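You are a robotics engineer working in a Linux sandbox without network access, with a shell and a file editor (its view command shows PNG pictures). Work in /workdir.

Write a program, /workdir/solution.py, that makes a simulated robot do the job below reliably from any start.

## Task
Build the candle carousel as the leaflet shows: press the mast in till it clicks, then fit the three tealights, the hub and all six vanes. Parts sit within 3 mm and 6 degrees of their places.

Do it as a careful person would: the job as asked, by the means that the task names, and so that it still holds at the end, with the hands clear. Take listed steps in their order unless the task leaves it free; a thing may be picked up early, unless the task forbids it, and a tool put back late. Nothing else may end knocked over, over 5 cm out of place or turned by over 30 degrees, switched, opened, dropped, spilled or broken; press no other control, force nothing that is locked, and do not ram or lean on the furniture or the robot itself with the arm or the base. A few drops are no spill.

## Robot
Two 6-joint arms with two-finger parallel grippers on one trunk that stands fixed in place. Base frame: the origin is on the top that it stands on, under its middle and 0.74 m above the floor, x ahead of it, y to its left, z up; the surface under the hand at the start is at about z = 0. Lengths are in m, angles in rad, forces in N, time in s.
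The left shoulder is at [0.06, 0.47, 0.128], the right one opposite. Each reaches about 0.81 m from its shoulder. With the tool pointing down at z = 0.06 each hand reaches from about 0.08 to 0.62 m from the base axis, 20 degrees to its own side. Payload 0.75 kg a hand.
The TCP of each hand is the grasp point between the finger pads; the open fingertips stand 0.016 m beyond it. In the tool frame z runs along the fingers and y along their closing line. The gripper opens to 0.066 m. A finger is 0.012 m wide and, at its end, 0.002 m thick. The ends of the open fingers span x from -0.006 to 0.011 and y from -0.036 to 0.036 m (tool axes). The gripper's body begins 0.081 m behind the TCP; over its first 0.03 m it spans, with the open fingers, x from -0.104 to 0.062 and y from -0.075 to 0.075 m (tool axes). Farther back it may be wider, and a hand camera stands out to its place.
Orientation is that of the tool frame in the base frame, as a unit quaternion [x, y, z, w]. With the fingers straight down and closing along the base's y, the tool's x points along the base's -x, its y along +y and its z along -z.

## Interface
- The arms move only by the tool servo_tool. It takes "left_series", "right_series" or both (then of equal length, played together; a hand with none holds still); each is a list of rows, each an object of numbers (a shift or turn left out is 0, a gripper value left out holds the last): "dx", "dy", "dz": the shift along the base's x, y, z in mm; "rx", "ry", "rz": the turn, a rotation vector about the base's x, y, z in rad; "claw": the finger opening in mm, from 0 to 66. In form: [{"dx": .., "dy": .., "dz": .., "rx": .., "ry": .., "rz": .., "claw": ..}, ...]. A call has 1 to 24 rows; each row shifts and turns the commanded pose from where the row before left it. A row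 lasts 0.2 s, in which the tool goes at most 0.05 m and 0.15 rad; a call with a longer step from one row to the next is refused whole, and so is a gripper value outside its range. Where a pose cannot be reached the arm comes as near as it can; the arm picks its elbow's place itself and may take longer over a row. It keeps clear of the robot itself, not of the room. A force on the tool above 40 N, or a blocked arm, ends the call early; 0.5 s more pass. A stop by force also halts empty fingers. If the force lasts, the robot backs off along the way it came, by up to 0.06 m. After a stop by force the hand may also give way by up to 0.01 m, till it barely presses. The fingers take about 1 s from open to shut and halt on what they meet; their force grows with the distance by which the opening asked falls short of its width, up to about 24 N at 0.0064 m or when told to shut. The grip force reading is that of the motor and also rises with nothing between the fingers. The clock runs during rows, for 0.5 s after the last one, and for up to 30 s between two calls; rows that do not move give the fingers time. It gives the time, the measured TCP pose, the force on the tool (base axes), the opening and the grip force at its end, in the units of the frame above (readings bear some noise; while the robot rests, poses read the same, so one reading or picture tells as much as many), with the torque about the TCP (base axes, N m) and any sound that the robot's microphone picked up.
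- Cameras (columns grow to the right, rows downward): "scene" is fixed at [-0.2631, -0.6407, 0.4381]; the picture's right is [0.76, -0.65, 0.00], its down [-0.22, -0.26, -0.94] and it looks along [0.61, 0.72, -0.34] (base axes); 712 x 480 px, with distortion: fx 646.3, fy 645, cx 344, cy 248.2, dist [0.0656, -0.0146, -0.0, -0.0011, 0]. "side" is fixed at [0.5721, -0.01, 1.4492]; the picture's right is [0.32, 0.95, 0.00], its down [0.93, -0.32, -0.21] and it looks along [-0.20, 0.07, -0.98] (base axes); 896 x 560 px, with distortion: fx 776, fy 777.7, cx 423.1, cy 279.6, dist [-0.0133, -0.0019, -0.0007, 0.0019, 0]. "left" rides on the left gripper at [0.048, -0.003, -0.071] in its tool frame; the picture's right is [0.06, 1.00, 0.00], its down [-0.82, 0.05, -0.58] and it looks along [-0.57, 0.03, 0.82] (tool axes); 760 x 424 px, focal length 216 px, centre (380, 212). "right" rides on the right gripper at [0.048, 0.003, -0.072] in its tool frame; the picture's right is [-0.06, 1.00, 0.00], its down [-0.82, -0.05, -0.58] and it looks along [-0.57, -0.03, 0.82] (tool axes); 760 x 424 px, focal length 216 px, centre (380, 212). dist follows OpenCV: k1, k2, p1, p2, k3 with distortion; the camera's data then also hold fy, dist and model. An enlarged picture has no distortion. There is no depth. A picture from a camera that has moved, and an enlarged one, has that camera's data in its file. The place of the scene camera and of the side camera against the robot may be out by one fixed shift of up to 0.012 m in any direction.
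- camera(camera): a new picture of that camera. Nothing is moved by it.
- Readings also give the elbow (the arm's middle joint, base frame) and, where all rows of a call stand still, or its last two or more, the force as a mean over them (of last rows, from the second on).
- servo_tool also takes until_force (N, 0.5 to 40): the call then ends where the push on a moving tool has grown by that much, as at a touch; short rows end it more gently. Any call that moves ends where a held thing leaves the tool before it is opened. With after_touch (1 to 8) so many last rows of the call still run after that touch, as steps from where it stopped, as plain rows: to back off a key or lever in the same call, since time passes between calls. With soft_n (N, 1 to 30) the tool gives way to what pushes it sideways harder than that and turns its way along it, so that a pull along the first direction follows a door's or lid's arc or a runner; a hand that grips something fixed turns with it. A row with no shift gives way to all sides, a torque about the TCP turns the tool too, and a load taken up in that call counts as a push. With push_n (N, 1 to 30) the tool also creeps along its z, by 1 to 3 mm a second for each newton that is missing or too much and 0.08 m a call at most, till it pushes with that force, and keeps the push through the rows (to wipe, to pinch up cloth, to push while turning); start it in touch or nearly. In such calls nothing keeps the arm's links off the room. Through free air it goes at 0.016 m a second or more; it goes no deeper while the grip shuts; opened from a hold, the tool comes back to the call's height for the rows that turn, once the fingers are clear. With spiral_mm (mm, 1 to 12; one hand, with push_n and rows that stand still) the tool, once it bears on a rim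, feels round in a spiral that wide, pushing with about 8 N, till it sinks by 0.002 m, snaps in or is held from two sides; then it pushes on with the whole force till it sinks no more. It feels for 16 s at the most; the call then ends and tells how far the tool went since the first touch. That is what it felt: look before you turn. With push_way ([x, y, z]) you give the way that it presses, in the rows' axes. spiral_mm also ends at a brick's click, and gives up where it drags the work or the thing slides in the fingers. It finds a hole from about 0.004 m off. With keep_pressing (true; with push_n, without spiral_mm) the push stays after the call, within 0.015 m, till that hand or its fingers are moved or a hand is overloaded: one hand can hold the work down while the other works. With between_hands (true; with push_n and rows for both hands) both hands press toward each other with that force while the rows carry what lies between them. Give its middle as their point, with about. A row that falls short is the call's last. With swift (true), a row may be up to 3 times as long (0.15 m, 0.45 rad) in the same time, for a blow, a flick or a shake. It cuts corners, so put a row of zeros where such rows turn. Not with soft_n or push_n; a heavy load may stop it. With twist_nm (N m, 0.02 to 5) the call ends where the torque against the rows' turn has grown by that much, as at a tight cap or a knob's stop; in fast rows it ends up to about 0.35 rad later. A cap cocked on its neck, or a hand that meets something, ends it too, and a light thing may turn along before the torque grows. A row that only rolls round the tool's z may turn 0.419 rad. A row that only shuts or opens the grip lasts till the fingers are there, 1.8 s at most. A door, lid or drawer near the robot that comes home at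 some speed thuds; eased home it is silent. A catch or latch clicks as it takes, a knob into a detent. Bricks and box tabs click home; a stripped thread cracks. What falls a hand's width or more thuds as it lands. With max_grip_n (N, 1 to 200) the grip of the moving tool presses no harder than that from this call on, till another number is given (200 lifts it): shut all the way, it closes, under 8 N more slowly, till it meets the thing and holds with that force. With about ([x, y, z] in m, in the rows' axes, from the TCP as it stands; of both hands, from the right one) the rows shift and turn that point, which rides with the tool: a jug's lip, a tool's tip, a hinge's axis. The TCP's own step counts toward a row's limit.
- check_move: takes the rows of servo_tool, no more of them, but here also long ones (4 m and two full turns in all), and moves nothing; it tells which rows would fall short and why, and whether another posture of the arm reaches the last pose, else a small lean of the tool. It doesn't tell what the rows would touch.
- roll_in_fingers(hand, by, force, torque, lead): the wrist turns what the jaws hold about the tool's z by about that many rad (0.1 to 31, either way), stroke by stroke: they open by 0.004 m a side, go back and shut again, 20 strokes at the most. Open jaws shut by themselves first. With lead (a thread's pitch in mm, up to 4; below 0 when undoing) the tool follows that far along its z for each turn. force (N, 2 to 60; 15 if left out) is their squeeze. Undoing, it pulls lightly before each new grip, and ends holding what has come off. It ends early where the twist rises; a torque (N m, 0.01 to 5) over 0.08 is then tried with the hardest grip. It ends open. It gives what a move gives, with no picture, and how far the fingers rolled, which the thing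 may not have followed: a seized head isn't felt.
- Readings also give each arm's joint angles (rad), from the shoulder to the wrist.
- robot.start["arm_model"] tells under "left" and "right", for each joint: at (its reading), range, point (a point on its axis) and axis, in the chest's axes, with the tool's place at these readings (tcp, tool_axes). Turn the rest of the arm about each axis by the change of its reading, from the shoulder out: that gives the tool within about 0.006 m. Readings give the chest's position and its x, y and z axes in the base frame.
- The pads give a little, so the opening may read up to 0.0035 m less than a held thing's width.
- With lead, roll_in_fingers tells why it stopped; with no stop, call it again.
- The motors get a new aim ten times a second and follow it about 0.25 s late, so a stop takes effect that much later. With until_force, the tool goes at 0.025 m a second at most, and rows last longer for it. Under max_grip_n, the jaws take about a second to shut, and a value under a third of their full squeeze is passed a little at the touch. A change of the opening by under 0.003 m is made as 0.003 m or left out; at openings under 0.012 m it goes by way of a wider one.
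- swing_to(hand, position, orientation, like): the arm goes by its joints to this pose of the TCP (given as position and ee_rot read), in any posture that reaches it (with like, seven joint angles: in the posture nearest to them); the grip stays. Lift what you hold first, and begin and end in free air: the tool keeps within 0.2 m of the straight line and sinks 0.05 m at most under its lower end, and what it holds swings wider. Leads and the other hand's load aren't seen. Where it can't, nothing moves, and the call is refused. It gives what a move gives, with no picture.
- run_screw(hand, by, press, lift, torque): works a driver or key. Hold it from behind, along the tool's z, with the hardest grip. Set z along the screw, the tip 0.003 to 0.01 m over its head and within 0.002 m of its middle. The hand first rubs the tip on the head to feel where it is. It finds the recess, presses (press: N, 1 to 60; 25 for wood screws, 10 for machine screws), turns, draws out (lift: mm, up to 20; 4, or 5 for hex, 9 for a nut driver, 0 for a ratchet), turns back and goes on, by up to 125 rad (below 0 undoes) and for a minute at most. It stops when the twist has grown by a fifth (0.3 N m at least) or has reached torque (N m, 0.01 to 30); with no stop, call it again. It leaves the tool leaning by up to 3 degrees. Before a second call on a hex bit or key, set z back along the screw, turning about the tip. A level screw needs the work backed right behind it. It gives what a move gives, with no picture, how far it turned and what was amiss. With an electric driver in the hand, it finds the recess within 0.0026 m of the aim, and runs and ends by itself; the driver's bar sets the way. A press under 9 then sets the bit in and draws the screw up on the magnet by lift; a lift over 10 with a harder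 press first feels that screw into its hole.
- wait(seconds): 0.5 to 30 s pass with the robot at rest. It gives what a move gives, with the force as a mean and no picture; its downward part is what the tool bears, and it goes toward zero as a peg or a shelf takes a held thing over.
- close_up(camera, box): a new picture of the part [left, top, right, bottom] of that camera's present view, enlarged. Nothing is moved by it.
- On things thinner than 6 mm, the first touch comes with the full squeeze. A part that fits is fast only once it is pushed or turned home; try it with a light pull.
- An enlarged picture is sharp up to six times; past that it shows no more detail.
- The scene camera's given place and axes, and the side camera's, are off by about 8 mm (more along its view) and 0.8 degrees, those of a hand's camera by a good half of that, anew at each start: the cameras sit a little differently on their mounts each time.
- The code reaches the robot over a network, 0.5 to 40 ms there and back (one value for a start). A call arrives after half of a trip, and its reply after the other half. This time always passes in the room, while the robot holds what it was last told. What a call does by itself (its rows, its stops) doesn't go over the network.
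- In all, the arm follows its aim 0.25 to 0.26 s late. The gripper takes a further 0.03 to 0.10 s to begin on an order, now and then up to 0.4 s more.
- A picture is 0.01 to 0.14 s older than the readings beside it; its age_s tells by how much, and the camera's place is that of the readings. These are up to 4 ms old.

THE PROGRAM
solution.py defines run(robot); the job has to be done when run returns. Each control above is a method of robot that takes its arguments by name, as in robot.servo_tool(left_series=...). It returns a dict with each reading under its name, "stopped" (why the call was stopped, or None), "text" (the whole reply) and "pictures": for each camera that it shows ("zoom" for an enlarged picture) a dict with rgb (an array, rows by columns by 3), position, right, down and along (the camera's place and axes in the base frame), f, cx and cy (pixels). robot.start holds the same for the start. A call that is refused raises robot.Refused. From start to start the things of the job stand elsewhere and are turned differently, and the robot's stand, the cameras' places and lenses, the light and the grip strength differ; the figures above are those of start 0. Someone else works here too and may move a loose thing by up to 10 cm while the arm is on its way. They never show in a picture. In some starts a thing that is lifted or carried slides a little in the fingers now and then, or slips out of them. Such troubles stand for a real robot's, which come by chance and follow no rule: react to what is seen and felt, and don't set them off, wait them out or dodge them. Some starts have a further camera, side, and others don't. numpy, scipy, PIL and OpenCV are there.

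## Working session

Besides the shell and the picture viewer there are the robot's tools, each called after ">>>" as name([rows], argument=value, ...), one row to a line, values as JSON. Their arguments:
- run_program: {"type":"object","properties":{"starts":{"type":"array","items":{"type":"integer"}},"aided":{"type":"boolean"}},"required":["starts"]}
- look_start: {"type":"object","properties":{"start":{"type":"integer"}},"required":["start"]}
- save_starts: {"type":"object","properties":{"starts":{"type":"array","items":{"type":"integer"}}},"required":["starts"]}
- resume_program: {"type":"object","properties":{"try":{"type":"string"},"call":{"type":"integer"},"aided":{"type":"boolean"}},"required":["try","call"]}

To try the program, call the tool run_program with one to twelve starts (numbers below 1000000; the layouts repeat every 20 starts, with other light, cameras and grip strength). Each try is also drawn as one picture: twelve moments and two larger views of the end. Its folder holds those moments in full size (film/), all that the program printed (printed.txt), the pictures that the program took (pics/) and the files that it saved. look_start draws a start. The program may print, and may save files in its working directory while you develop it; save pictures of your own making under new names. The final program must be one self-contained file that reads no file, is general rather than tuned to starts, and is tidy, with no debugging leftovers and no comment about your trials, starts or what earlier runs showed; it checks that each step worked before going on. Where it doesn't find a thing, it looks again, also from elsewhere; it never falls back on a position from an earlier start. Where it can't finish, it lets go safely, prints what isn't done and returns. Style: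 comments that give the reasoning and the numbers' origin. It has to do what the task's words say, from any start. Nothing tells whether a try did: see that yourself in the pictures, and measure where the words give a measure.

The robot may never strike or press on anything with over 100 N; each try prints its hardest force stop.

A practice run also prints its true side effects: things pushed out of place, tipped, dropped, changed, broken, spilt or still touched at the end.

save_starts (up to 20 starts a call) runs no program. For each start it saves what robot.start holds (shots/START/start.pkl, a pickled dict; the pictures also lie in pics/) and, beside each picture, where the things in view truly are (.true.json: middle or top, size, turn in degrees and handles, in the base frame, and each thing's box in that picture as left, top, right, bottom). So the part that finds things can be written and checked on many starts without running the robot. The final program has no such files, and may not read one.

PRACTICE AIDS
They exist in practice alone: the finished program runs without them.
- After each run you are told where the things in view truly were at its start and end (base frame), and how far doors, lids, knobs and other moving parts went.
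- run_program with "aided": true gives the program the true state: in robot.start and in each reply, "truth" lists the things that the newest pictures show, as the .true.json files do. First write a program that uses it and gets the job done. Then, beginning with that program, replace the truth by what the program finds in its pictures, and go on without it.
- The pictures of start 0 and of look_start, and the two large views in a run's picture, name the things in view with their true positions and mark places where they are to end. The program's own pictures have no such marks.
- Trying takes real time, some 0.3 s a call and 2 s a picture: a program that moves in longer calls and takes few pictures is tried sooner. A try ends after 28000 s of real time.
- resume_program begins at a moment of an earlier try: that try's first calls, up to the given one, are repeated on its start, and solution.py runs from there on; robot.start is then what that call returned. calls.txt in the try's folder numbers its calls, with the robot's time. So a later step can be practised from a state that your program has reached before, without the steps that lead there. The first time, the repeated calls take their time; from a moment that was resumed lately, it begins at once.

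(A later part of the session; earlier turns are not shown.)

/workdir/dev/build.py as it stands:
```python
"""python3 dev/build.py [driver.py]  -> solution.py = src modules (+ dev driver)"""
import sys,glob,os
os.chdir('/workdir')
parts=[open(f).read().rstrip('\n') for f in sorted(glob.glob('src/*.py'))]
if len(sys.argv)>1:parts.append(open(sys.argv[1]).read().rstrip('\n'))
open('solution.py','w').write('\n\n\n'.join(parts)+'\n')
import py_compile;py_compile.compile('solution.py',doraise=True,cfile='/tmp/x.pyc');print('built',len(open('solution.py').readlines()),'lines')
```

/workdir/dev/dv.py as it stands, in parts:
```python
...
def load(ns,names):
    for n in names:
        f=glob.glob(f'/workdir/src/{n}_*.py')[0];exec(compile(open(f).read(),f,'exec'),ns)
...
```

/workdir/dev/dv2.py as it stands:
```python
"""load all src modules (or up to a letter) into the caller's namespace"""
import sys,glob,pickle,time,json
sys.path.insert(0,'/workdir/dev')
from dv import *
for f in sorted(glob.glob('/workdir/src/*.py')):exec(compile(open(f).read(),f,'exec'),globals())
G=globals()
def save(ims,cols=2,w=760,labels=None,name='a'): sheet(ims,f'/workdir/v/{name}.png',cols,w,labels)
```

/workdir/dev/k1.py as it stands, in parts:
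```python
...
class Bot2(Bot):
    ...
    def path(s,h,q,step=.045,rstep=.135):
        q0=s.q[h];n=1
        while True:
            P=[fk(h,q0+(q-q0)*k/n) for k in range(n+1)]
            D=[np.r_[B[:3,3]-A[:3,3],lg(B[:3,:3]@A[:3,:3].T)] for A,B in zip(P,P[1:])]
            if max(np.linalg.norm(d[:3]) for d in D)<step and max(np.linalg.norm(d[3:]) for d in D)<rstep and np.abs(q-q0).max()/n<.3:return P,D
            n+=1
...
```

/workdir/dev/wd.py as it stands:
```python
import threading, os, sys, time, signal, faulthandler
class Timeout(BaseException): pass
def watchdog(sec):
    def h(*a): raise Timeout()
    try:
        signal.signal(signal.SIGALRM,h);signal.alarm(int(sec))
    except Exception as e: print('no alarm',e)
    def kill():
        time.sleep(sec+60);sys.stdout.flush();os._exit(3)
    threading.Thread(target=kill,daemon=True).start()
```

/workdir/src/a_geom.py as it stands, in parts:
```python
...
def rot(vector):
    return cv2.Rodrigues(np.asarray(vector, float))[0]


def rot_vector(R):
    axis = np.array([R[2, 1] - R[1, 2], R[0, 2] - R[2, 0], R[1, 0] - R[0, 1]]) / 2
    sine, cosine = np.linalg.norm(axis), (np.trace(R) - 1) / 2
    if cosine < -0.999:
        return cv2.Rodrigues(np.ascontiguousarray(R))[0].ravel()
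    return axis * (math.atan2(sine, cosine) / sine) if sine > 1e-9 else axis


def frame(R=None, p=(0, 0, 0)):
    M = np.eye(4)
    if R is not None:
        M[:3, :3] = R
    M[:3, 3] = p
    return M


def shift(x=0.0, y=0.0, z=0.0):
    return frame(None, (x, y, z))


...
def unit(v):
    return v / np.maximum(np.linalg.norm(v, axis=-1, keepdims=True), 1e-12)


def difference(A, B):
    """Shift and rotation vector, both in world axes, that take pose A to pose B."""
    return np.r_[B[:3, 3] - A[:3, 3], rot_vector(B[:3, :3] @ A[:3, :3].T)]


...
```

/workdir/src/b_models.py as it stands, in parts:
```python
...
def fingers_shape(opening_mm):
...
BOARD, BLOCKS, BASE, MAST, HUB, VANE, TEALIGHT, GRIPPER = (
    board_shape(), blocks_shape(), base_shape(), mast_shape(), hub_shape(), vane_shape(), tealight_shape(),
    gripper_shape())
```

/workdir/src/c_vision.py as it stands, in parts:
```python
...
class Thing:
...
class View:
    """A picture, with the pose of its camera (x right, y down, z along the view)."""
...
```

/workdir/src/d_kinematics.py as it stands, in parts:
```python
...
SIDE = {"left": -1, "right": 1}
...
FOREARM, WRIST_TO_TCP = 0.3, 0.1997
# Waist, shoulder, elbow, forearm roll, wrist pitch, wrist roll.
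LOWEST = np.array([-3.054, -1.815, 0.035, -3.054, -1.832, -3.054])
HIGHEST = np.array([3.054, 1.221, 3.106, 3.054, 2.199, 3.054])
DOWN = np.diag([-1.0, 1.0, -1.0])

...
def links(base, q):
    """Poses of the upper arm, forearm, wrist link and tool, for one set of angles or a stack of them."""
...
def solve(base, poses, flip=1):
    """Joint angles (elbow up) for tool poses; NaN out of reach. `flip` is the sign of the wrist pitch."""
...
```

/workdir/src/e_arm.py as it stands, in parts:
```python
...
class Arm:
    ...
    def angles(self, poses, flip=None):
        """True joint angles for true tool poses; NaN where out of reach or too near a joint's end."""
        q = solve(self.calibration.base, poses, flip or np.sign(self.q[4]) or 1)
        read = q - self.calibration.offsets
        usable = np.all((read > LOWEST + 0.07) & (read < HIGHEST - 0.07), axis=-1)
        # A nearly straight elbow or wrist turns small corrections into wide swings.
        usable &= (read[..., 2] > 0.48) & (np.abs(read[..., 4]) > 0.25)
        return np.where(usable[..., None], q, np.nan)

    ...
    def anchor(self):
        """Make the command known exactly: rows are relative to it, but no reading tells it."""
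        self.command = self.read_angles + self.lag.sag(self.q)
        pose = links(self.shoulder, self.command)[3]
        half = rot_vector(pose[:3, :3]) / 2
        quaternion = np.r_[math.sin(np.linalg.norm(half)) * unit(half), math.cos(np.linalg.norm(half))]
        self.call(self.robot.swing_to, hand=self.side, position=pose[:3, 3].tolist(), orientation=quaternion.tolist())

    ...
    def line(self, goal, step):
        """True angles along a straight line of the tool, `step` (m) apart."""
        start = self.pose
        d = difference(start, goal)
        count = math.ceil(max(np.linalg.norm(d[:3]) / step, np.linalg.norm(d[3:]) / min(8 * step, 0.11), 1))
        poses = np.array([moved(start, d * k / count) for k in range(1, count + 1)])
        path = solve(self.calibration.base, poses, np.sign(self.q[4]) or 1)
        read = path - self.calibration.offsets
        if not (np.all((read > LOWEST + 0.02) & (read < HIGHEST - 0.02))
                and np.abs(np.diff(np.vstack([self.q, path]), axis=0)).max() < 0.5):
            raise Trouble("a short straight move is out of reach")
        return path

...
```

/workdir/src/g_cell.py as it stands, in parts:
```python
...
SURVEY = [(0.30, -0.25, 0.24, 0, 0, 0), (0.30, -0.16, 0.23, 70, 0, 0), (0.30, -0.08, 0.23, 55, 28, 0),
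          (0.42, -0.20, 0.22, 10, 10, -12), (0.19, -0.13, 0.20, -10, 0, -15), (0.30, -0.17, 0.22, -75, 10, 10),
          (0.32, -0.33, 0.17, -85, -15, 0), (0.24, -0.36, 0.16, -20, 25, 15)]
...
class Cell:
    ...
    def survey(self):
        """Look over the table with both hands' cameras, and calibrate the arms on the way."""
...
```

View /workdir/runs/010_start9/film.png

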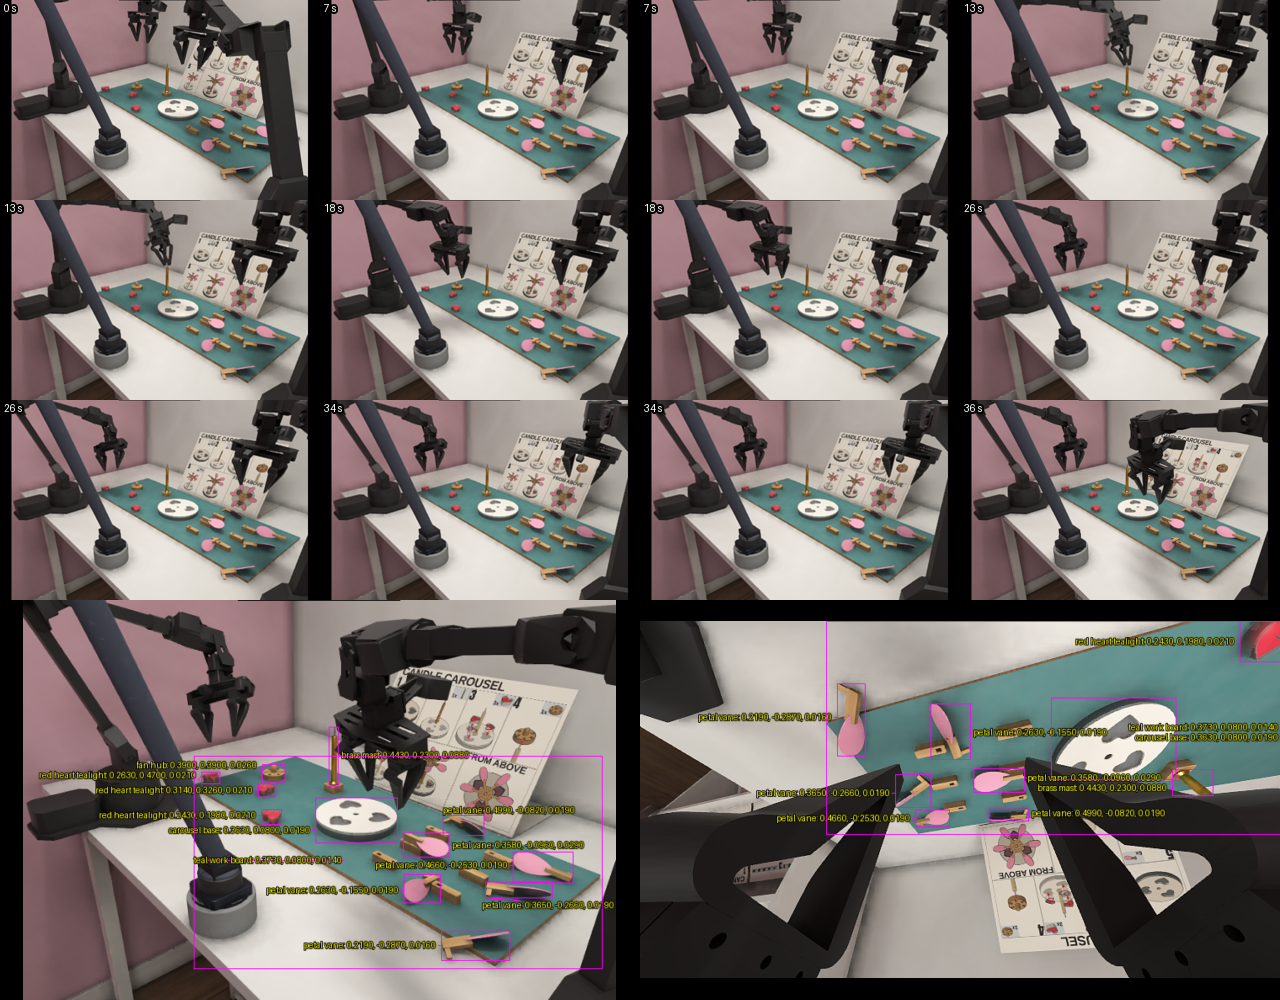

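```bash
cd /workdir && ls runs/010_start9 runs/010_start9/film && tail -5 runs/010_start9/calls.txt | cut -c1-600
```

```text
runs/010_start9:
calls.txt
film
film.png
pics
printed.txt
solution.py
survey.pkl

runs/010_start9/film:
00_0s.png
01_7s.png
02_7s.png
03_13s.png
04_13s.png
05_18s.png
06_18s.png
07_26s.png
08_26s.png
09_34s.png
10_34s.png
11_36s.png
25 31.0 s servo_tool
26 31.0 s camera
27 33.7 s servo_tool
28 33.7 s camera
29 35.9 s servo_tool
```

```bash
cd /workdir && cat > dev/x_body.py <<'EOF'
import sys,time,pickle,traceback; sys.path.insert(0,'/workdir/dev')
from wd import *
def row(a,b): return dict(zip(("dx","dy","dz","rx","ry","rz"),(difference(a,b)*[1e3,1e3,1e3,1,1,1]).tolist()))
def run(robot):
    watchdog(600);c=Cell(robot);a=c.right;a.anchor();now=links(a.shoulder,a.command)[3];out=[]
    rng=np.random.default_rng(int(abs(robot.start['right_position'][2])*1e5))
    t0=time.time()
    for k in range(260):
        if time.time()-t0>400:break
        z=rng.uniform(0.02,0.32);R=rot(rng.normal(size=3)*[.35,.35,0])@rot(Z*rng.uniform(-1.5,1.5))@DOWN
        ang=rng.uniform(-1.5,0.3)
        A=frame(R,(0.32*math.cos(ang),0.32*math.sin(ang),z));B=frame(R,(0.0,0,z))
        if np.isnan(a.angles(A)).any():continue
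        try:r=robot.check_move(right_series=[row(now,A),row(A,B)]);t=r['text']
        except robot.Refused as e:t='REF '+str(e)
        out.append((A,B,t))
    pickle.dump(out,open('body.pkl','wb'))
EOF
python3 dev/build.py dev/x_body.py
```

```text
built 1341 lines
```

>>> run_program(starts=[0])

```text
start 0: the program ran to its end; ended at 6 s after 214 calls; force stops 0; side effects: none; picture: runs/011_start0/film.png
truly, at the start (base frame, m): red heart tealight middle [0.29, 0.49, 0.017], turned 129.0 degrees; red heart tealight middle [0.232, 0.226, 0.021], turned 48.0 degrees; red heart tealight middle [0.199, 0.149, 0.017], turned -110.0 degrees; fan hub middle [0.359, 0.306, 0.026], turned -102.0 degrees; petal vane middle [0.206, -0.236, 0.01], turned 68.0 degrees; petal vane middle [0.348, -0.06, 0.029], turned 125.0 degrees; petal vane middle [0.451, -0.108, 0.019], turned -10.0 degrees; petal vane middle [0.21, -0.087, 0.015], turned 51.0 degrees; petal vane middle [0.341, -0.219, 0.02], turned 69.0 degrees; petal vane middle [0.521, -0.233, 0.015], turned 122.0 degrees; brass mast middle [0.443, 0.23, 0.088], turned -90.0 degrees; carousel base middle [0.363, 0.08, 0.019], turned -90.0 degrees; teal work board middle [0.373, 0.08, 0.014], turned -90.0 degrees; candle carousel leaflet middle [0.64, 0.08, 0.133], turned -90.0 degrees
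truly, at the end (base frame, m): red heart tealight middle [0.29, 0.49, 0.017], turned 129.0 degrees; red heart tealight middle [0.232, 0.226, 0.021], turned 48.0 degrees; red heart tealight middle [0.199, 0.149, 0.017], turned -110.0 degrees; fan hub middle [0.359, 0.306, 0.026], turned -102.0 degrees; petal vane middle [0.206, -0.236, 0.01], turned 68.0 degrees; petal vane middle [0.348, -0.06, 0.029], turned 125.0 degrees; petal vane middle [0.451, -0.108, 0.019], turned -10.0 degrees; petal vane middle [0.21, -0.087, 0.015], turned 51.0 degrees; petal vane middle [0.341, -0.219, 0.02], turned 69.0 degrees; petal vane middle [0.521, -0.233, 0.015], turned 122.0 degrees; brass mast middle [0.443, 0.23, 0.088], turned -90.0 degrees; carousel base middle [0.363, 0.08, 0.019], turned -90.0 degrees; teal work board middle [0.373, 0.08, 0.014], turned -90.0 degrees; candle carousel leaflet middle [0.64, 0.08, 0.133], turned -90.0 degrees
```

```bash
cd /workdir && python3 -c "
import pickle,glob
o=pickle.load(open(sorted(glob.glob('runs/*/body.pkl'))[-1],'rb'));print(len(o))
for A,B,t in o[:6]:print(A[:3,3].round(3),t[:500],'\n')
"
```

```text
213
[ 0.31  -0.08   0.285] right hand would fall short: row 2 (row 2: the arm would meet the robot's body; short by 0.176 m and 0.0 rad; no clear posture reaches the last pose from here) 

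[ 0.264 -0.181  0.182] right hand would fall short: row 2 (row 2: the arm would meet the robot's body; short by 0.281 m and 0.0 rad; no clear posture reaches the last pose from here) 

[ 0.185 -0.261  0.05 ] right hand would fall short: row 1, 2 (row 1: the arm would meet the robot's body; short by 0.03 m and 0.07 rad; no clear posture reaches the last pose from here) 

[ 0.205 -0.246  0.229] right hand would fall short: row 2 (row 2: the arm would meet the robot's body; short by 0.097 m and 0.0 rad; no clear posture reaches the last pose from here) 

[ 0.231 -0.221  0.319] right hand would fall short: row 2 (row 2: the arm would meet the robot's body; short by 0.213 m and 0.0 rad; no clear posture reaches the last pose from here) 

[ 0.127 -0.294  0.212] right hand would fall short: row 2 (row 2: the arm would meet the robot's body; short by 0.212 m and 0.0 rad; no clear posture reaches the last pose from here) 
```

```bash
cd /workdir && cat > dev/t20.py <<'EOF'
exec(open('/workdir/dev/dv2.py').read())
import re,collections
o=pickle.load(open('/workdir/runs/011_start0/body.pkl','rb'))
base=shift(0.06,-0.47,0.128)
C=collections.Counter(re.sub(r'[\d.]+','#',t)[:150] for A,B,t in o)
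for k,v in C.most_common():print(v,k)
rows=[]
for A,B,t in o:
    m=re.search(r'row 2: the arm would meet the robot.s body; short by ([\d.]+) m',t)
    if m and 'row 1' not in t:
        s=float(m.group(1));P=A.copy();P[:3,3]=B[:3,3]+s*unit(A[:3,3]-B[:3,3]);q=solve(base,P)
        L=links(base,q);rows.append(np.r_[P[:3,3],L[2,:3,3],q,P[:3,2],P[:3,0]])
rows=np.array(rows);np.save('/workdir/v/body.npy',rows)
rows=rows[np.argsort(rows[:,5])]
for r in rows[::3]:print(r[:3],'wrist',r[3:6],'r %.3f'%np.hypot(*r[3:5]),r[6:12].round(2))
EOF
python3 dev/t20.py
```

```text
170 right hand would fall short: row # (row #: the arm would meet the robot's body; short by # m and # rad; no clear posture reaches the last pose from he
41 right hand would fall short: row #, # (row #: the arm would meet the robot's body; short by # m and # rad; no clear posture reaches the last pose from
2 right hand would fall short: row # (row #: joint # at its end (# is at the shoulder); short by # m and # rad; no clear posture reaches the last pose f
[ 0.056 -0.051  0.045] wrist [ 0.179 -0.095  0.196] r 0.203 [1.26 0.36 1.9  0.86 1.05 1.18]
[ 0.055 -0.037  0.032] wrist [ 0.152 -0.077  0.202] r 0.170 [1.34 0.38 1.85 0.7  0.95 1.69]
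[ 0.153 -0.063  0.047] wrist [0.181 0.045 0.213] r 0.186 [1.34 0.73 1.17 0.01 1.83 2.78]
[ 0.088 -0.103  0.034] wrist [ 0.155 -0.069  0.219] r 0.170 [1.34 0.36 1.8  0.31 1.25 2.7 ]
[ 0.091 -0.25   0.035] wrist [ 0.104 -0.282  0.232] r 0.301 [ 1.34 -0.29  2.6   0.16  0.7  -0.14]
[ 0.096 -0.115  0.043] wrist [ 0.15  -0.085  0.232] r 0.172 [1.34 0.3  1.86 0.25 1.21 0.28]
[ 0.06  -0.041  0.071] wrist [ 0.166 -0.023  0.239] r 0.168 [ 1.34  0.47  1.55  0.53  1.4  -0.29]
[ 0.055 -0.092  0.065] wrist [ 0.145 -0.107  0.243] r 0.181 [1.34 0.21 1.94 0.54 1.08 2.15]
[ 0.223 -0.055  0.061] wrist [ 0.15  -0.088  0.243] r 0.174 [ 1.34  0.27  1.86 -0.46  0.81  0.83]
[ 0.185 -0.134  0.074] wrist [ 0.121 -0.21   0.247] r 0.242 [ 1.34 -0.1   2.33 -0.5   0.48  0.72]
[ 0.044 -0.195  0.074] wrist [ 0.127 -0.185  0.256] r 0.224 [ 1.34 -0.04  2.23  0.45  1.15  0.89]
[ 0.039 -0.033  0.111] wrist [ 0.143 -0.114  0.261] r 0.182 [1.34 0.16 1.94 0.87 0.9  0.98]
[ 0.089 -0.159  0.075] wrist [ 0.142 -0.115  0.262] r 0.183 [1.34 0.16 1.95 0.22 1.33 1.35]
[ 0.056 -0.004  0.104] wrist [ 0.157 -0.055  0.268] r 0.167 [1.34 0.33 1.67 0.67 1.09 1.61]
[ 0.033 -0.039  0.126] wrist [ 0.146 -0.104  0.277] r 0.179 [1.34 0.17 1.88 0.82 1.04 2.05]
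[ 0.182 -0.014  0.081] wrist [ 0.17  -0.004  0.28 ] r 0.170 [ 1.34  0.48  1.38 -0.07  1.32  0.98]
[ 0.101 -0.177  0.094] wrist [ 0.141 -0.125  0.282] r 0.188 [1.34 0.09 1.96 0.14 1.4  0.98]
[ 0.219 -0.04   0.106] wrist [ 0.149 -0.094  0.285] r 0.176 [ 1.34  0.19  1.82 -0.4   0.81  2.13]
[ 0.126 -0.114  0.094] wrist [ 0.151 -0.082  0.289] r 0.172 [1.34 0.22 1.76 0.09 1.35 2.65]
[ 0.149 -0.16   0.095] wrist [ 0.129 -0.181  0.292] r 0.222 [ 1.34 -0.09  2.15 -0.09  0.96  1.54]
[ 0.245 -0.043  0.113] wrist [ 0.168 -0.011  0.294] r 0.168 [ 1.34  0.44  1.4  -0.43  1.39  1.58]
[ 0.158 -0.144  0.1  ] wrist [ 0.143 -0.114  0.297] r 0.183 [ 1.34  0.11  1.88 -0.11  1.29  1.33]
[ 0.13  -0.122  0.111] wrist [ 0.154 -0.066  0.301] r 0.168 [1.34 0.25 1.67 0.06 1.53 2.57]
[ 0.154 -0.106  0.119] wrist [ 0.135 -0.15   0.313] r 0.202 [ 1.34 -0.03  2.   -0.06  0.93  2.79]
[ 0.216 -0.039  0.129] wrist [0.176 0.021 0.315] r 0.177 [ 1.34  0.55  1.15 -0.27  1.7   2.76]
[ 0.166 -0.2    0.132] wrist [ 0.138 -0.137  0.319] r 0.194 [ 1.34  0.01  1.93 -0.21  1.49 -0.01]
[ 0.162 -0.222  0.134] wrist [ 0.11  -0.258  0.324] r 0.280 [ 1.34 -0.41  2.33 -0.26  0.99  1.  ]
[ 0.144 -0.053  0.13 ] wrist [ 0.152 -0.082  0.327] r 0.173 [1.34 0.17 1.69 0.08 1.15 2.66]
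[0.089 0.001 0.15 ] wrist [ 0.166 -0.022  0.333] r 0.167 [1.34 0.37 1.38 0.42 1.38 1.2 ]
[ 0.095 -0.149  0.146] wrist [ 0.129 -0.175  0.341] r 0.217 [ 1.34 -0.14  2.02  0.21  1.18  1.93]
[0.135 0.001 0.146] wrist [ 0.163 -0.031  0.341] r 0.166 [1.34 0.33 1.41 0.18 1.28 1.45]
[ 0.096 -0.263  0.145] wrist [ 0.105 -0.28   0.343] r 0.299 [ 1.34 -0.51  2.34  0.07  1.24  0.84]
[ 0.208 -0.037  0.155] wrist [ 0.158 -0.048  0.348] r 0.166 [ 1.34  0.27  1.48 -0.24  1.29  1.56]
[ 0.202 -0.09   0.177] wrist [ 0.134 -0.156  0.353] r 0.206 [ 1.34 -0.09  1.93 -0.33  0.9   0.39]
[ 0.132 -0.036  0.159] wrist [ 0.163 -0.033  0.356] r 0.167 [1.34 0.32 1.38 0.15 1.5  1.03]
[ 0.099 -0.014  0.171] wrist [ 0.162 -0.041  0.359] r 0.167 [ 1.34  0.29  1.41  0.35  1.39 -0.04]
[ 0.104 -0.151  0.196] wrist [ 0.157 -0.06   0.366] r 0.168 [1.34 0.22 1.49 0.17 1.96 2.68]
[0.151 0.032 0.19 ] wrist [ 0.157 -0.053  0.371] r 0.166 [1.34 0.24 1.44 0.15 1.04 2.33]
[ 0.107 -0.048  0.194] wrist [ 0.147 -0.097  0.383] r 0.176 [1.34 0.09 1.61 0.27 1.25 2.04]
[ 0.096 -0.22   0.196] wrist [ 0.126 -0.188  0.391] r 0.226 [ 1.34 -0.22  1.93  0.11  1.62  0.52]
[ 0.132 -0.057  0.224] wrist [ 0.133 -0.162  0.394] r 0.210 [ 1.34 -0.14  1.84  0.16  0.9   0.5 ]
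[ 0.143 -0.085  0.195] wrist [ 0.152 -0.078  0.394] r 0.171 [1.34 0.15 1.5  0.04 1.54 0.36]
[ 0.294 -0.009  0.244] wrist [0.175 0.022 0.401] r 0.176 [ 1.34  0.56  0.85 -0.67  1.72  2.56]
[ 0.075 -0.     0.313] wrist [ 0.13  -0.169  0.405] r 0.213 [ 1.34 -0.16  1.83  0.87  0.64  0.73]
[ 0.084 -0.195  0.212] wrist [ 0.12  -0.215  0.408] r 0.247 [ 1.34 -0.32  1.97  0.2   1.43  0.01]
[ 0.196 -0.056  0.25 ] wrist [ 0.135 -0.15   0.415] r 0.202 [ 1.34 -0.1   1.73 -0.24  0.96  2.63]
[ 0.06  -0.048  0.255] wrist [ 0.16  -0.045  0.428] r 0.167 [1.34 0.27 1.21 0.52 1.78 1.44]
[ 0.219 -0.098  0.255] wrist [ 0.137 -0.141  0.432] r 0.196 [ 1.34 -0.07  1.64 -0.38  1.27  0.3 ]
[ 0.04  -0.052  0.282] wrist [ 0.142 -0.122  0.439] r 0.188 [ 1.34 -0.01  1.55  0.63  1.37  1.87]
[ 0.194 -0.183  0.258] wrist [ 0.127 -0.183  0.446] r 0.223 [ 1.34 -0.21  1.74 -0.33  1.53  2.41]
[ 0.182 -0.083  0.258] wrist [ 0.158 -0.051  0.454] r 0.166 [ 1.34  0.26  1.14 -0.16  1.87  0.15]
[ 0.102 -0.144  0.279] wrist [ 0.12  -0.217  0.464] r 0.248 [ 1.34 -0.32  1.78  0.17  1.34  1.04]
[ 0.06  -0.018  0.309] wrist [ 0.148 -0.097  0.47 ] r 0.176 [1.34 0.09 1.31 0.55 1.42 0.33]
[ 0.195 -0.111  0.29 ] wrist [ 0.136 -0.147  0.478] r 0.200 [ 1.34 -0.08  1.5  -0.25  1.47  1.17]
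[ 0.179 -0.083  0.285] wrist [ 0.149 -0.096  0.482] r 0.177 [ 1.34  0.1   1.26 -0.13  1.68  1.97]
[ 0.13  -0.059  0.294] wrist [ 0.159 -0.045  0.491] r 0.166 [1.34 0.33 0.91 0.14 2.   2.27]
[ 0.174 -0.112  0.307] wrist [ 0.142 -0.119  0.504] r 0.185 [ 1.34  0.04  1.27 -0.15  1.76  1.95]
```

```bash
cd /workdir && cat > dev/x_body.py <<'EOF'
import sys,time,pickle,traceback; sys.path.insert(0,'/workdir/dev')
from wd import *
np.set_printoptions(precision=2,suppress=True,linewidth=170)
def row(a,b): return dict(zip(("dx","dy","dz","rx","ry","rz"),(difference(a,b)*[1e3,1e3,1e3,1,1,1]).tolist()))
def quat(R):
    h=rot_vector(R)/2;return np.r_[math.sin(np.linalg.norm(h))*unit(h),math.cos(np.linalg.norm(h))].tolist()
def run(robot):
    watchdog(600);c=Cell(robot);f=open('log.txt','w')
    for a in c.arms:
        a.anchor();now=links(a.shoulder,a.command)[3];s=SIDE[a.side]
        for w in (-1.5,-1,-.5,1.3,1.4,1.5,1.6,1.7,1.9,2.2):
          for r in (0.22,0.3,0.36):
            P=frame(rot(Z*s*w*.5)@DOWN,a.shoulder[:3,3]*[1,1,0]+[r*math.cos(w),s*r*math.sin(w),0.06])
            try:t=robot.check_move(**{a.side+'_series':[row(now,P)]})['text']
            except robot.Refused as e:t='REF '+str(e)
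            print(a.side,w,r,P[:3,3],t,file=f)
    for a in c.arms:
        s=SIDE[a.side]
        for w in (1.45,1.6,1.2):
            r=.28;P=frame(rot(Z*s*w*.5)@DOWN,a.shoulder[:3,3]*[1,1,0]+[r*math.cos(w),s*r*math.sin(w),0.2])
            try:t=robot.swing_to(hand=a.side,position=P[:3,3].tolist(),orientation=quat(P[:3,:3]));t=str(t[a.side+'_joint angles'])+str(t['stopped'])
            except robot.Refused as e:t='REF '+str(e)
            print('swing',a.side,w,t,file=f)
    f.close()
EOF
python3 dev/build.py dev/x_body.py
```

```text
built 1348 lines
```

>>> run_program(starts=[2])

```text
start 2: the program ran to its end; ended at 6 s after 68 calls; force stops 0; side effects: none; picture: runs/012_start2/film.png
truly, at the start (base frame, m): red heart tealight middle [0.093, 0.033, 0.012], turned -94.0 degrees; red heart tealight middle [0.033, 0.107, 0.012], turned -35.0 degrees; red heart tealight middle [0.204, 0.353, 0.021], turned -122.0 degrees; fan hub middle [0.347, 0.36, 0.026], turned 68.0 degrees; petal vane middle [0.236, -0.35, 0.018], turned -19.0 degrees; petal vane middle [0.434, 0.105, 0.019], turned 53.0 degrees; petal vane middle [0.436, -0.138, 0.019], turned -117.0 degrees; petal vane middle [0.285, -0.249, 0.023], turned 24.0 degrees; petal vane middle [0.393, -0.25, 0.022], turned 177.0 degrees; petal vane middle [0.388, -0.359, 0.023], turned 146.0 degrees; brass mast middle [0.393, 0.18, 0.088], turned -90.0 degrees; carousel base middle [0.313, 0.03, 0.019], turned -90.0 degrees; teal work board middle [0.323, 0.03, 0.014], turned -90.0 degrees; candle carousel leaflet middle [0.59, 0.03, 0.133], turned -90.0 degrees
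truly, at the end (base frame, m): red heart tealight middle [0.093, 0.033, 0.012], turned -94.0 degrees; red heart tealight middle [0.033, 0.107, 0.012], turned -35.0 degrees; red heart tealight middle [0.204, 0.353, 0.021], turned -122.0 degrees; fan hub middle [0.347, 0.36, 0.026], turned 68.0 degrees; petal vane middle [0.236, -0.35, 0.018], turned -19.0 degrees; petal vane middle [0.434, 0.105, 0.019], turned 53.0 degrees; petal vane middle [0.436, -0.138, 0.019], turned -117.0 degrees; petal vane middle [0.285, -0.249, 0.023], turned 24.0 degrees; petal vane middle [0.393, -0.25, 0.022], turned 177.0 degrees; petal vane middle [0.388, -0.359, 0.023], turned 146.0 degrees; brass mast middle [0.393, 0.18, 0.088], turned -90.0 degrees; carousel base middle [0.313, 0.03, 0.019], turned -90.0 degrees; teal work board middle [0.323, 0.03, 0.014], turned -90.0 degrees
```

```bash
cd /workdir && cat runs/012_start2/log.txt | sed 's/ hand would fall short: row 1//; s/the arm would meet the robot.s body/BODY/' | cut -c1-260
```

```text
left -1.5 0.22 [0.08 0.69 0.06] left (row 1: BODY; short by 0.166 m and 0.192 rad; no clear posture reaches the last pose from here; it does with the tool turned by [0.017, 0.524, 0.0] rad about the base axes)
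left -1.5 0.3 [0.08 0.77 0.06] left (row 1: BODY; short by 0.152 m and 0.157 rad; no clear posture reaches the last pose from here)
left -1.5 0.36 [0.09 0.83 0.06] left (row 1: BODY; short by 0.187 m and 0.175 rad; no clear posture reaches the last pose from here)
left -1 0.22 [0.18 0.66 0.06] every row is in reach
left -1 0.3 [0.22 0.72 0.06] every row is in reach
left -1 0.36 [0.25 0.77 0.06] every row is in reach
left -0.5 0.22 [0.25 0.58 0.06] every row is in reach
left -0.5 0.3 [0.32 0.61 0.06] every row is in reach
left -0.5 0.36 [0.38 0.64 0.06] every row is in reach
left 1.3 0.22 [0.12 0.26 0.06] every row is in reach
left 1.3 0.3 [0.14 0.18 0.06] every row is in reach
left 1.3 0.36 [0.16 0.12 0.06] every row is in reach
left 1.4 0.22 [0.1  0.25 0.06] left (row 1: BODY; short by 0.024 m and 0.052 rad; no clear posture reaches the last pose from here; it does with the tool turned by [-0.192, 0.175, 0.0] rad about the base axes)
left 1.4 0.3 [0.11 0.17 0.06] left (row 1: BODY; short by 0.026 m and 0.07 rad; no clear posture reaches the last pose from here; it does with the tool turned by [-0.192, 0.175, 0.0] rad about the base axes)
left 1.4 0.36 [0.12 0.12 0.06] left (row 1: BODY; short by 0.029 m and 0.07 rad; no clear posture reaches the last pose from here; it does with the tool turned by [-0.192, 0.175, 0.0] rad about the base axes)
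left 1.5 0.22 [0.08 0.25 0.06] left (row 1: BODY; short by 0.055 m and 0.122 rad; no clear posture reaches the last pose from here; it does with the tool turned by [-0.192, 0.175, 0.0] rad about the base axes)
left 1.5 0.3 [0.08 0.17 0.06] left (row 1: BODY; short by 0.064 m and 0.157 rad; no clear posture reaches the last pose from here; it does with the tool turned by [-0.017, 0.262, 0.0] rad about the base axes)
left 1.5 0.36 [0.09 0.11 0.06] left (row 1: BODY; short by 0.072 m and 0.175 rad; no clear posture reaches the last pose from here; it does with the tool turned by [-0.384, 0.349, 0.0] rad about the base axes)
left 1.6 0.22 [0.05 0.25 0.06] left (row 1: BODY; short by 0.086 m and 0.192 rad; no clear posture reaches the last pose from here; it does with the tool turned by [-0.367, 0.384, 0.0] rad about the base axes)
left 1.6 0.3 [0.05 0.17 0.06] left (row 1: BODY; short by 0.1 m and 0.227 rad; no clear posture reaches the last pose from here; it does with the tool turned by [-0.367, 0.384, 0.0] rad about the base axes)
left 1.6 0.36 [0.05 0.11 0.06] left (row 1: BODY; short by 0.112 m and 0.262 rad; no clear posture reaches the last pose from here; it does with the tool turned by [0.0, 0.524, 0.0] rad about the base axes)
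left 1.7 0.22 [0.03 0.25 0.06] left (row 1: BODY; short by 0.112 m and 0.244 rad; no clear posture reaches the last pose from here; it does with the tool turned by [-0.349, 0.401, 0.0] rad about the base axes)
left 1.7 0.3 [0.02 0.17 0.06] left (row 1: BODY; short by 0.134 m and 0.314 rad; no clear posture reaches the last pose from here)
left 1.7 0.36 [0.01 0.11 0.06] left (row 1: BODY; short by 0.15 m and 0.349 rad; no clear posture reaches the last pose from here)
left 1.9 0.22 [-0.01  0.26  0.06] left (row 1: BODY; short by 0.162 m and 0.367 rad; no clear posture reaches the last pose from here)
left 1.9 0.3 [-0.04  0.19  0.06] left (row 1: BODY; short by 0.195 m and 0.436 rad; no clear posture reaches the last pose from here)
left 1.9 0.36 [-0.06  0.13  0.06] left (row 1: BODY; short by 0.219 m and 0.489 rad; no clear posture reaches the last pose from here)
left 2.2 0.22 [-0.07  0.29  0.06] left (row 1: BODY; short by 0.227 m and 0.524 rad; no clear posture reaches the last pose from here)
left 2.2 0.3 [-0.12  0.23  0.06] left (row 1: BODY; short by 0.276 m and 0.593 rad; no clear posture reaches the last pose from here)
left 2.2 0.36 [-0.15  0.18  0.06] left (row 1: BODY; short by 0.312 m and 0.646 rad; no clear posture reaches the last pose from here)
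right -1.5 0.22 [ 0.08 -0.69  0.06] right (row 1: BODY; short by 0.159 m and 0.192 rad; no clear posture reaches the last pose from here; it does with the tool turned by [-0.384, 0.349, 0.0] rad about the base axes)
right -1.5 0.3 [ 0.08 -0.77  0.06] right (row 1: BODY; short by 0.152 m and 0.157 rad; no clear posture reaches the last pose from here)
right -1.5 0.36 [ 0.09 -0.83  0.06] right (row 1: BODY; short by 0.188 m and 0.192 rad; no clear posture reaches the last pose from here)
right -1 0.22 [ 0.18 -0.65  0.06] every row is in reach
right -1 0.3 [ 0.22 -0.72  0.06] every row is in reach
right -1 0.36 [ 0.25 -0.77  0.06] every row is in reach
right -0.5 0.22 [ 0.25 -0.58  0.06] every row is in reach
right -0.5 0.3 [ 0.32 -0.61  0.06] every row is in reach
right -0.5 0.36 [ 0.38 -0.64  0.06] every row is in reach
right 1.3 0.22 [ 0.12 -0.26  0.06] every row is in reach
right 1.3 0.3 [ 0.14 -0.18  0.06] every row is in reach
right 1.3 0.36 [ 0.16 -0.12  0.06] every row is in reach
right 1.4 0.22 [ 0.1  -0.25  0.06] right (row 1: BODY; short by 0.021 m and 0.052 rad; no clear posture reaches the last pose from here; it does with the tool turned by [-0.175, 0.192, 0.0] rad about the base axes)
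right 1.4 0.3 [ 0.11 -0.17  0.06] right (row 1: BODY; short by 0.023 m and 0.052 rad; no clear posture reaches the last pose from here; it does with the tool turned by [-0.175, 0.192, 0.0] rad about the base axes)
right 1.4 0.36 [ 0.12 -0.11  0.06] right (row 1: BODY; short by 0.028 m and 0.07 rad; no clear posture reaches the last pose from here; it does with the tool turned by [-0.175, 0.192, 0.0] rad about the base axes)
right 1.5 0.22 [ 0.08 -0.25  0.06] right (row 1: BODY; short by 0.05 m and 0.122 rad; no clear posture reaches the last pose from here; it does with the tool turned by [0.017, 0.262, 0.0] rad about the base axes)
right 1.5 0.3 [ 0.08 -0.17  0.06] right (row 1: BODY; short by 0.062 m and 0.157 rad; no clear posture reaches the last pose from here; it does with the tool turned by [0.017, 0.262, 0.0] rad about the base axes)
right 1.5 0.36 [ 0.09 -0.11  0.06] right (row 1: BODY; short by 0.071 m and 0.175 rad; no clear posture reaches the last pose from here; it does with the tool turned by [0.017, 0.524, 0.0] rad about the base axes)
right 1.6 0.22 [ 0.05 -0.25  0.06] right (row 1: BODY; short by 0.08 m and 0.192 rad; no clear posture reaches the last pose from here; it does with the tool turned by [0.0, 0.524, 0.0] rad about the base axes)
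right 1.6 0.3 [ 0.05 -0.17  0.06] right (row 1: BODY; short by 0.097 m and 0.244 rad; no clear posture reaches the last pose from here; it does with the tool turned by [0.0, 0.524, 0.0] rad about the base axes)
right 1.6 0.36 [ 0.05 -0.11  0.06] right (row 1: BODY; short by 0.11 m and 0.262 rad; no clear posture reaches the last pose from here; it does with the tool turned by [0.0, 0.524, 0.0] rad about the base axes)
right 1.7 0.22 [ 0.03 -0.25  0.06] right (row 1: BODY; short by 0.106 m and 0.244 rad; no clear posture reaches the last pose from here; it does with the tool turned by [-0.035, 0.524, 0.0] rad about the base axes)
right 1.7 0.3 [ 0.02 -0.17  0.06] right (row 1: BODY; short by 0.13 m and 0.314 rad; no clear posture reaches the last pose from here)
right 1.7 0.36 [ 0.01 -0.11  0.06] right (row 1: BODY; short by 0.146 m and 0.349 rad; no clear posture reaches the last pose from here)
right 1.9 0.22 [-0.01 -0.26  0.06] right (row 1: BODY; short by 0.154 m and 0.367 rad; no clear posture reaches the last pose from here)
right 1.9 0.3 [-0.04 -0.19  0.06] right (row 1: BODY; short by 0.188 m and 0.436 rad; no clear posture reaches the last pose from here)
right 1.9 0.36 [-0.06 -0.13  0.06] right (row 1: BODY; short by 0.214 m and 0.489 rad; no clear posture reaches the last pose from here)
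right 2.2 0.22 [-0.07 -0.29  0.06] right (row 1: BODY; short by 0.217 m and 0.524 rad; no clear posture reaches the last pose from here)
right 2.2 0.3 [-0.12 -0.23  0.06] right (row 1: BODY; short by 0.267 m and 0.611 rad; no clear posture reaches the last pose from here)
right 2.2 0.36 [-0.15 -0.18  0.06] right (row 1: BODY; short by 0.305 m and 0.663 rad; no clear posture reaches the last pose from here)
swing left 1.45 REF it found no way there; nothing moved
swing left 1.6 REF it found no way there; nothing moved
swing left 1.2 [1.199, -0.237, 0.0, 1.941, 0.0, 1.463, 0.606]None
swing right 1.45 REF it found no way there; nothing moved
swing right 1.6 REF it found no way there; nothing moved
swing right 1.2 [1.199, -0.236, 0.0, 1.936, 0.0, 1.464, 0.606]None
```

```bash
cd /workdir && python3 - <<'EOF'
import re
p='src/d_kinematics.py';s=open(p).read()
s=s.replace('''# Waist, shoulder, elbow, forearm roll, wrist pitch, wrist roll.
LOWEST = np.array([-3.054, -1.815, 0.035, -3.054, -1.832, -3.054])
HIGHEST = np.array([3.054, 1.221, 3.106, 3.054, 2.199, 3.054])
''','''# Waist, shoulder, elbow, forearm roll, wrist pitch, wrist roll. The waist could go on, but
# beyond 1.336 rad check_move says that the arm would meet the robot's body.
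LOWEST = np.array([-1.336, -1.815, 0.035, -3.054, -1.832, -3.054])
HIGHEST = np.array([1.336, 1.221, 3.106, 3.054, 2.199, 3.054])
END_MARGIN = np.array([0.025, 0.07, 0.07, 0.07, 0.07, 0.07])    # left free for corrections
''')
open(p,'w').write(s)
p='src/e_arm.py';s=open(p).read()
s=s.replace("(read > LOWEST + 0.07) & (read < HIGHEST - 0.07)","(read > LOWEST + END_MARGIN) & (read < HIGHEST - END_MARGIN)")
s=s.replace("(read > LOWEST + 0.02) & (read < HIGHEST - 0.02)","(read > LOWEST + END_MARGIN / 3) & (read < HIGHEST - END_MARGIN / 3)")
open(p,'w').write(s)
p='src/g_cell.py';s=open(p).read()
s=s.replace("(0.19, -0.13, 0.20, -10, 0, -15)","(0.22, -0.13, 0.20, -10, 0, -12)")
open(p,'w').write(s)
EOF
cat > dev/sv.py <<'EOF'
exec(open('/workdir/dev/dv2.py').read())
class Dummy: pass
def undump(d):
    v=View(dict(rgb=cv2.imdecode(d['rgb'],1),f=d['f'],cx=d['cx'],cy=d['cy']),d['pose'],d['cast'])
    v.blockers=[Thing(n,fingers_shape(o) if n=='fingers' else GRIPPER,p) for n,o,p in d['blockers']];v.side=d['side'];v.read_angles=d['read'];return v
def load_survey(path):
    D=pickle.load(open(path,'rb'));return [undump(d) for d in D['views']],D
EOF
cat > dev/t21.py <<'EOF'
exec(open('/workdir/dev/sv.py').read())
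V,D=load_survey('/workdir/runs/010_start2/survey.pkl')
save([v.rgb for v in V],3,600,[f'{i} {v.side}' for i,v in enumerate(V)])
EOF
python3 dev/t21.py; cat shots/2/pics/*side*.true.json | head -c 1500
```

```text
{"time_s": 0.0, "things": [{"name": "red heart tealight", "centre": [0.093, 0.033, 0.012], "size": [0.043, 0.036, 0.024], "yaw": -94.0, "tilt": 0, "foot_top_z": [0.0, 0.024], "box": [420, 339, 447, 364]}, {"name": "red heart tealight", "centre": [0.033, 0.107, 0.012], "size": [0.043, 0.036, 0.024], "yaw": -35.0, "tilt": 0, "foot_top_z": [0.0, 0.024], "box": [383, 382, 409, 409]}, {"name": "red heart tealight", "centre": [0.204, 0.353, 0.021], "size": [0.043, 0.036, 0.024], "yaw": -122.0, "tilt": 0, "foot_top_z": [0.009, 0.033], "box": [219, 311, 247, 337]}, {"name": "fan hub", "centre": [0.347, 0.36, 0.026], "size": [0.056, 0.056, 0.034], "yaw": 68.0, "tilt": 0, "foot_top_z": [0.009, 0.043], "box": [207, 237, 235, 264]}, {"name": "petal vane", "centre": [0.236, -0.35, 0.018], "size": [0.091, 0.03, 0.035], "yaw": -19.0, "tilt": 75, "foot_top_z": [-0.004, 0.04], "box": [621, 199, 641, 252]}, {"name": "petal vane", "centre": [0.434, 0.105, 0.019], "size": [0.091, 0.03, 0.035], "yaw": 53.0, "tilt": 80, "foot_top_z": [-0.004, 0.042], "box": [328, 162, 380, 189]}, {"name": "petal vane", "centre": [0.436, -0.138, 0.019], "size": [0.091, 0.03, 0.035], "yaw": -117.0, "tilt": 80, "foot_top_z": [-0.004, 0.042], "box": [461, 136, 513, 152]}, {"name": "petal vane", "centre": [0.285, -0.249, 0.023], "size": [0.091, 0.03, 0.035], "yaw": 24.0, "tilt": 37, "foot_top_z": [-0.001, 0.047], "box": [549, 189, 590, 231]}, {"name": "petal vane", "centre": [0.393, -0.25, 0.022], "size": [0.091, 0.03,
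```

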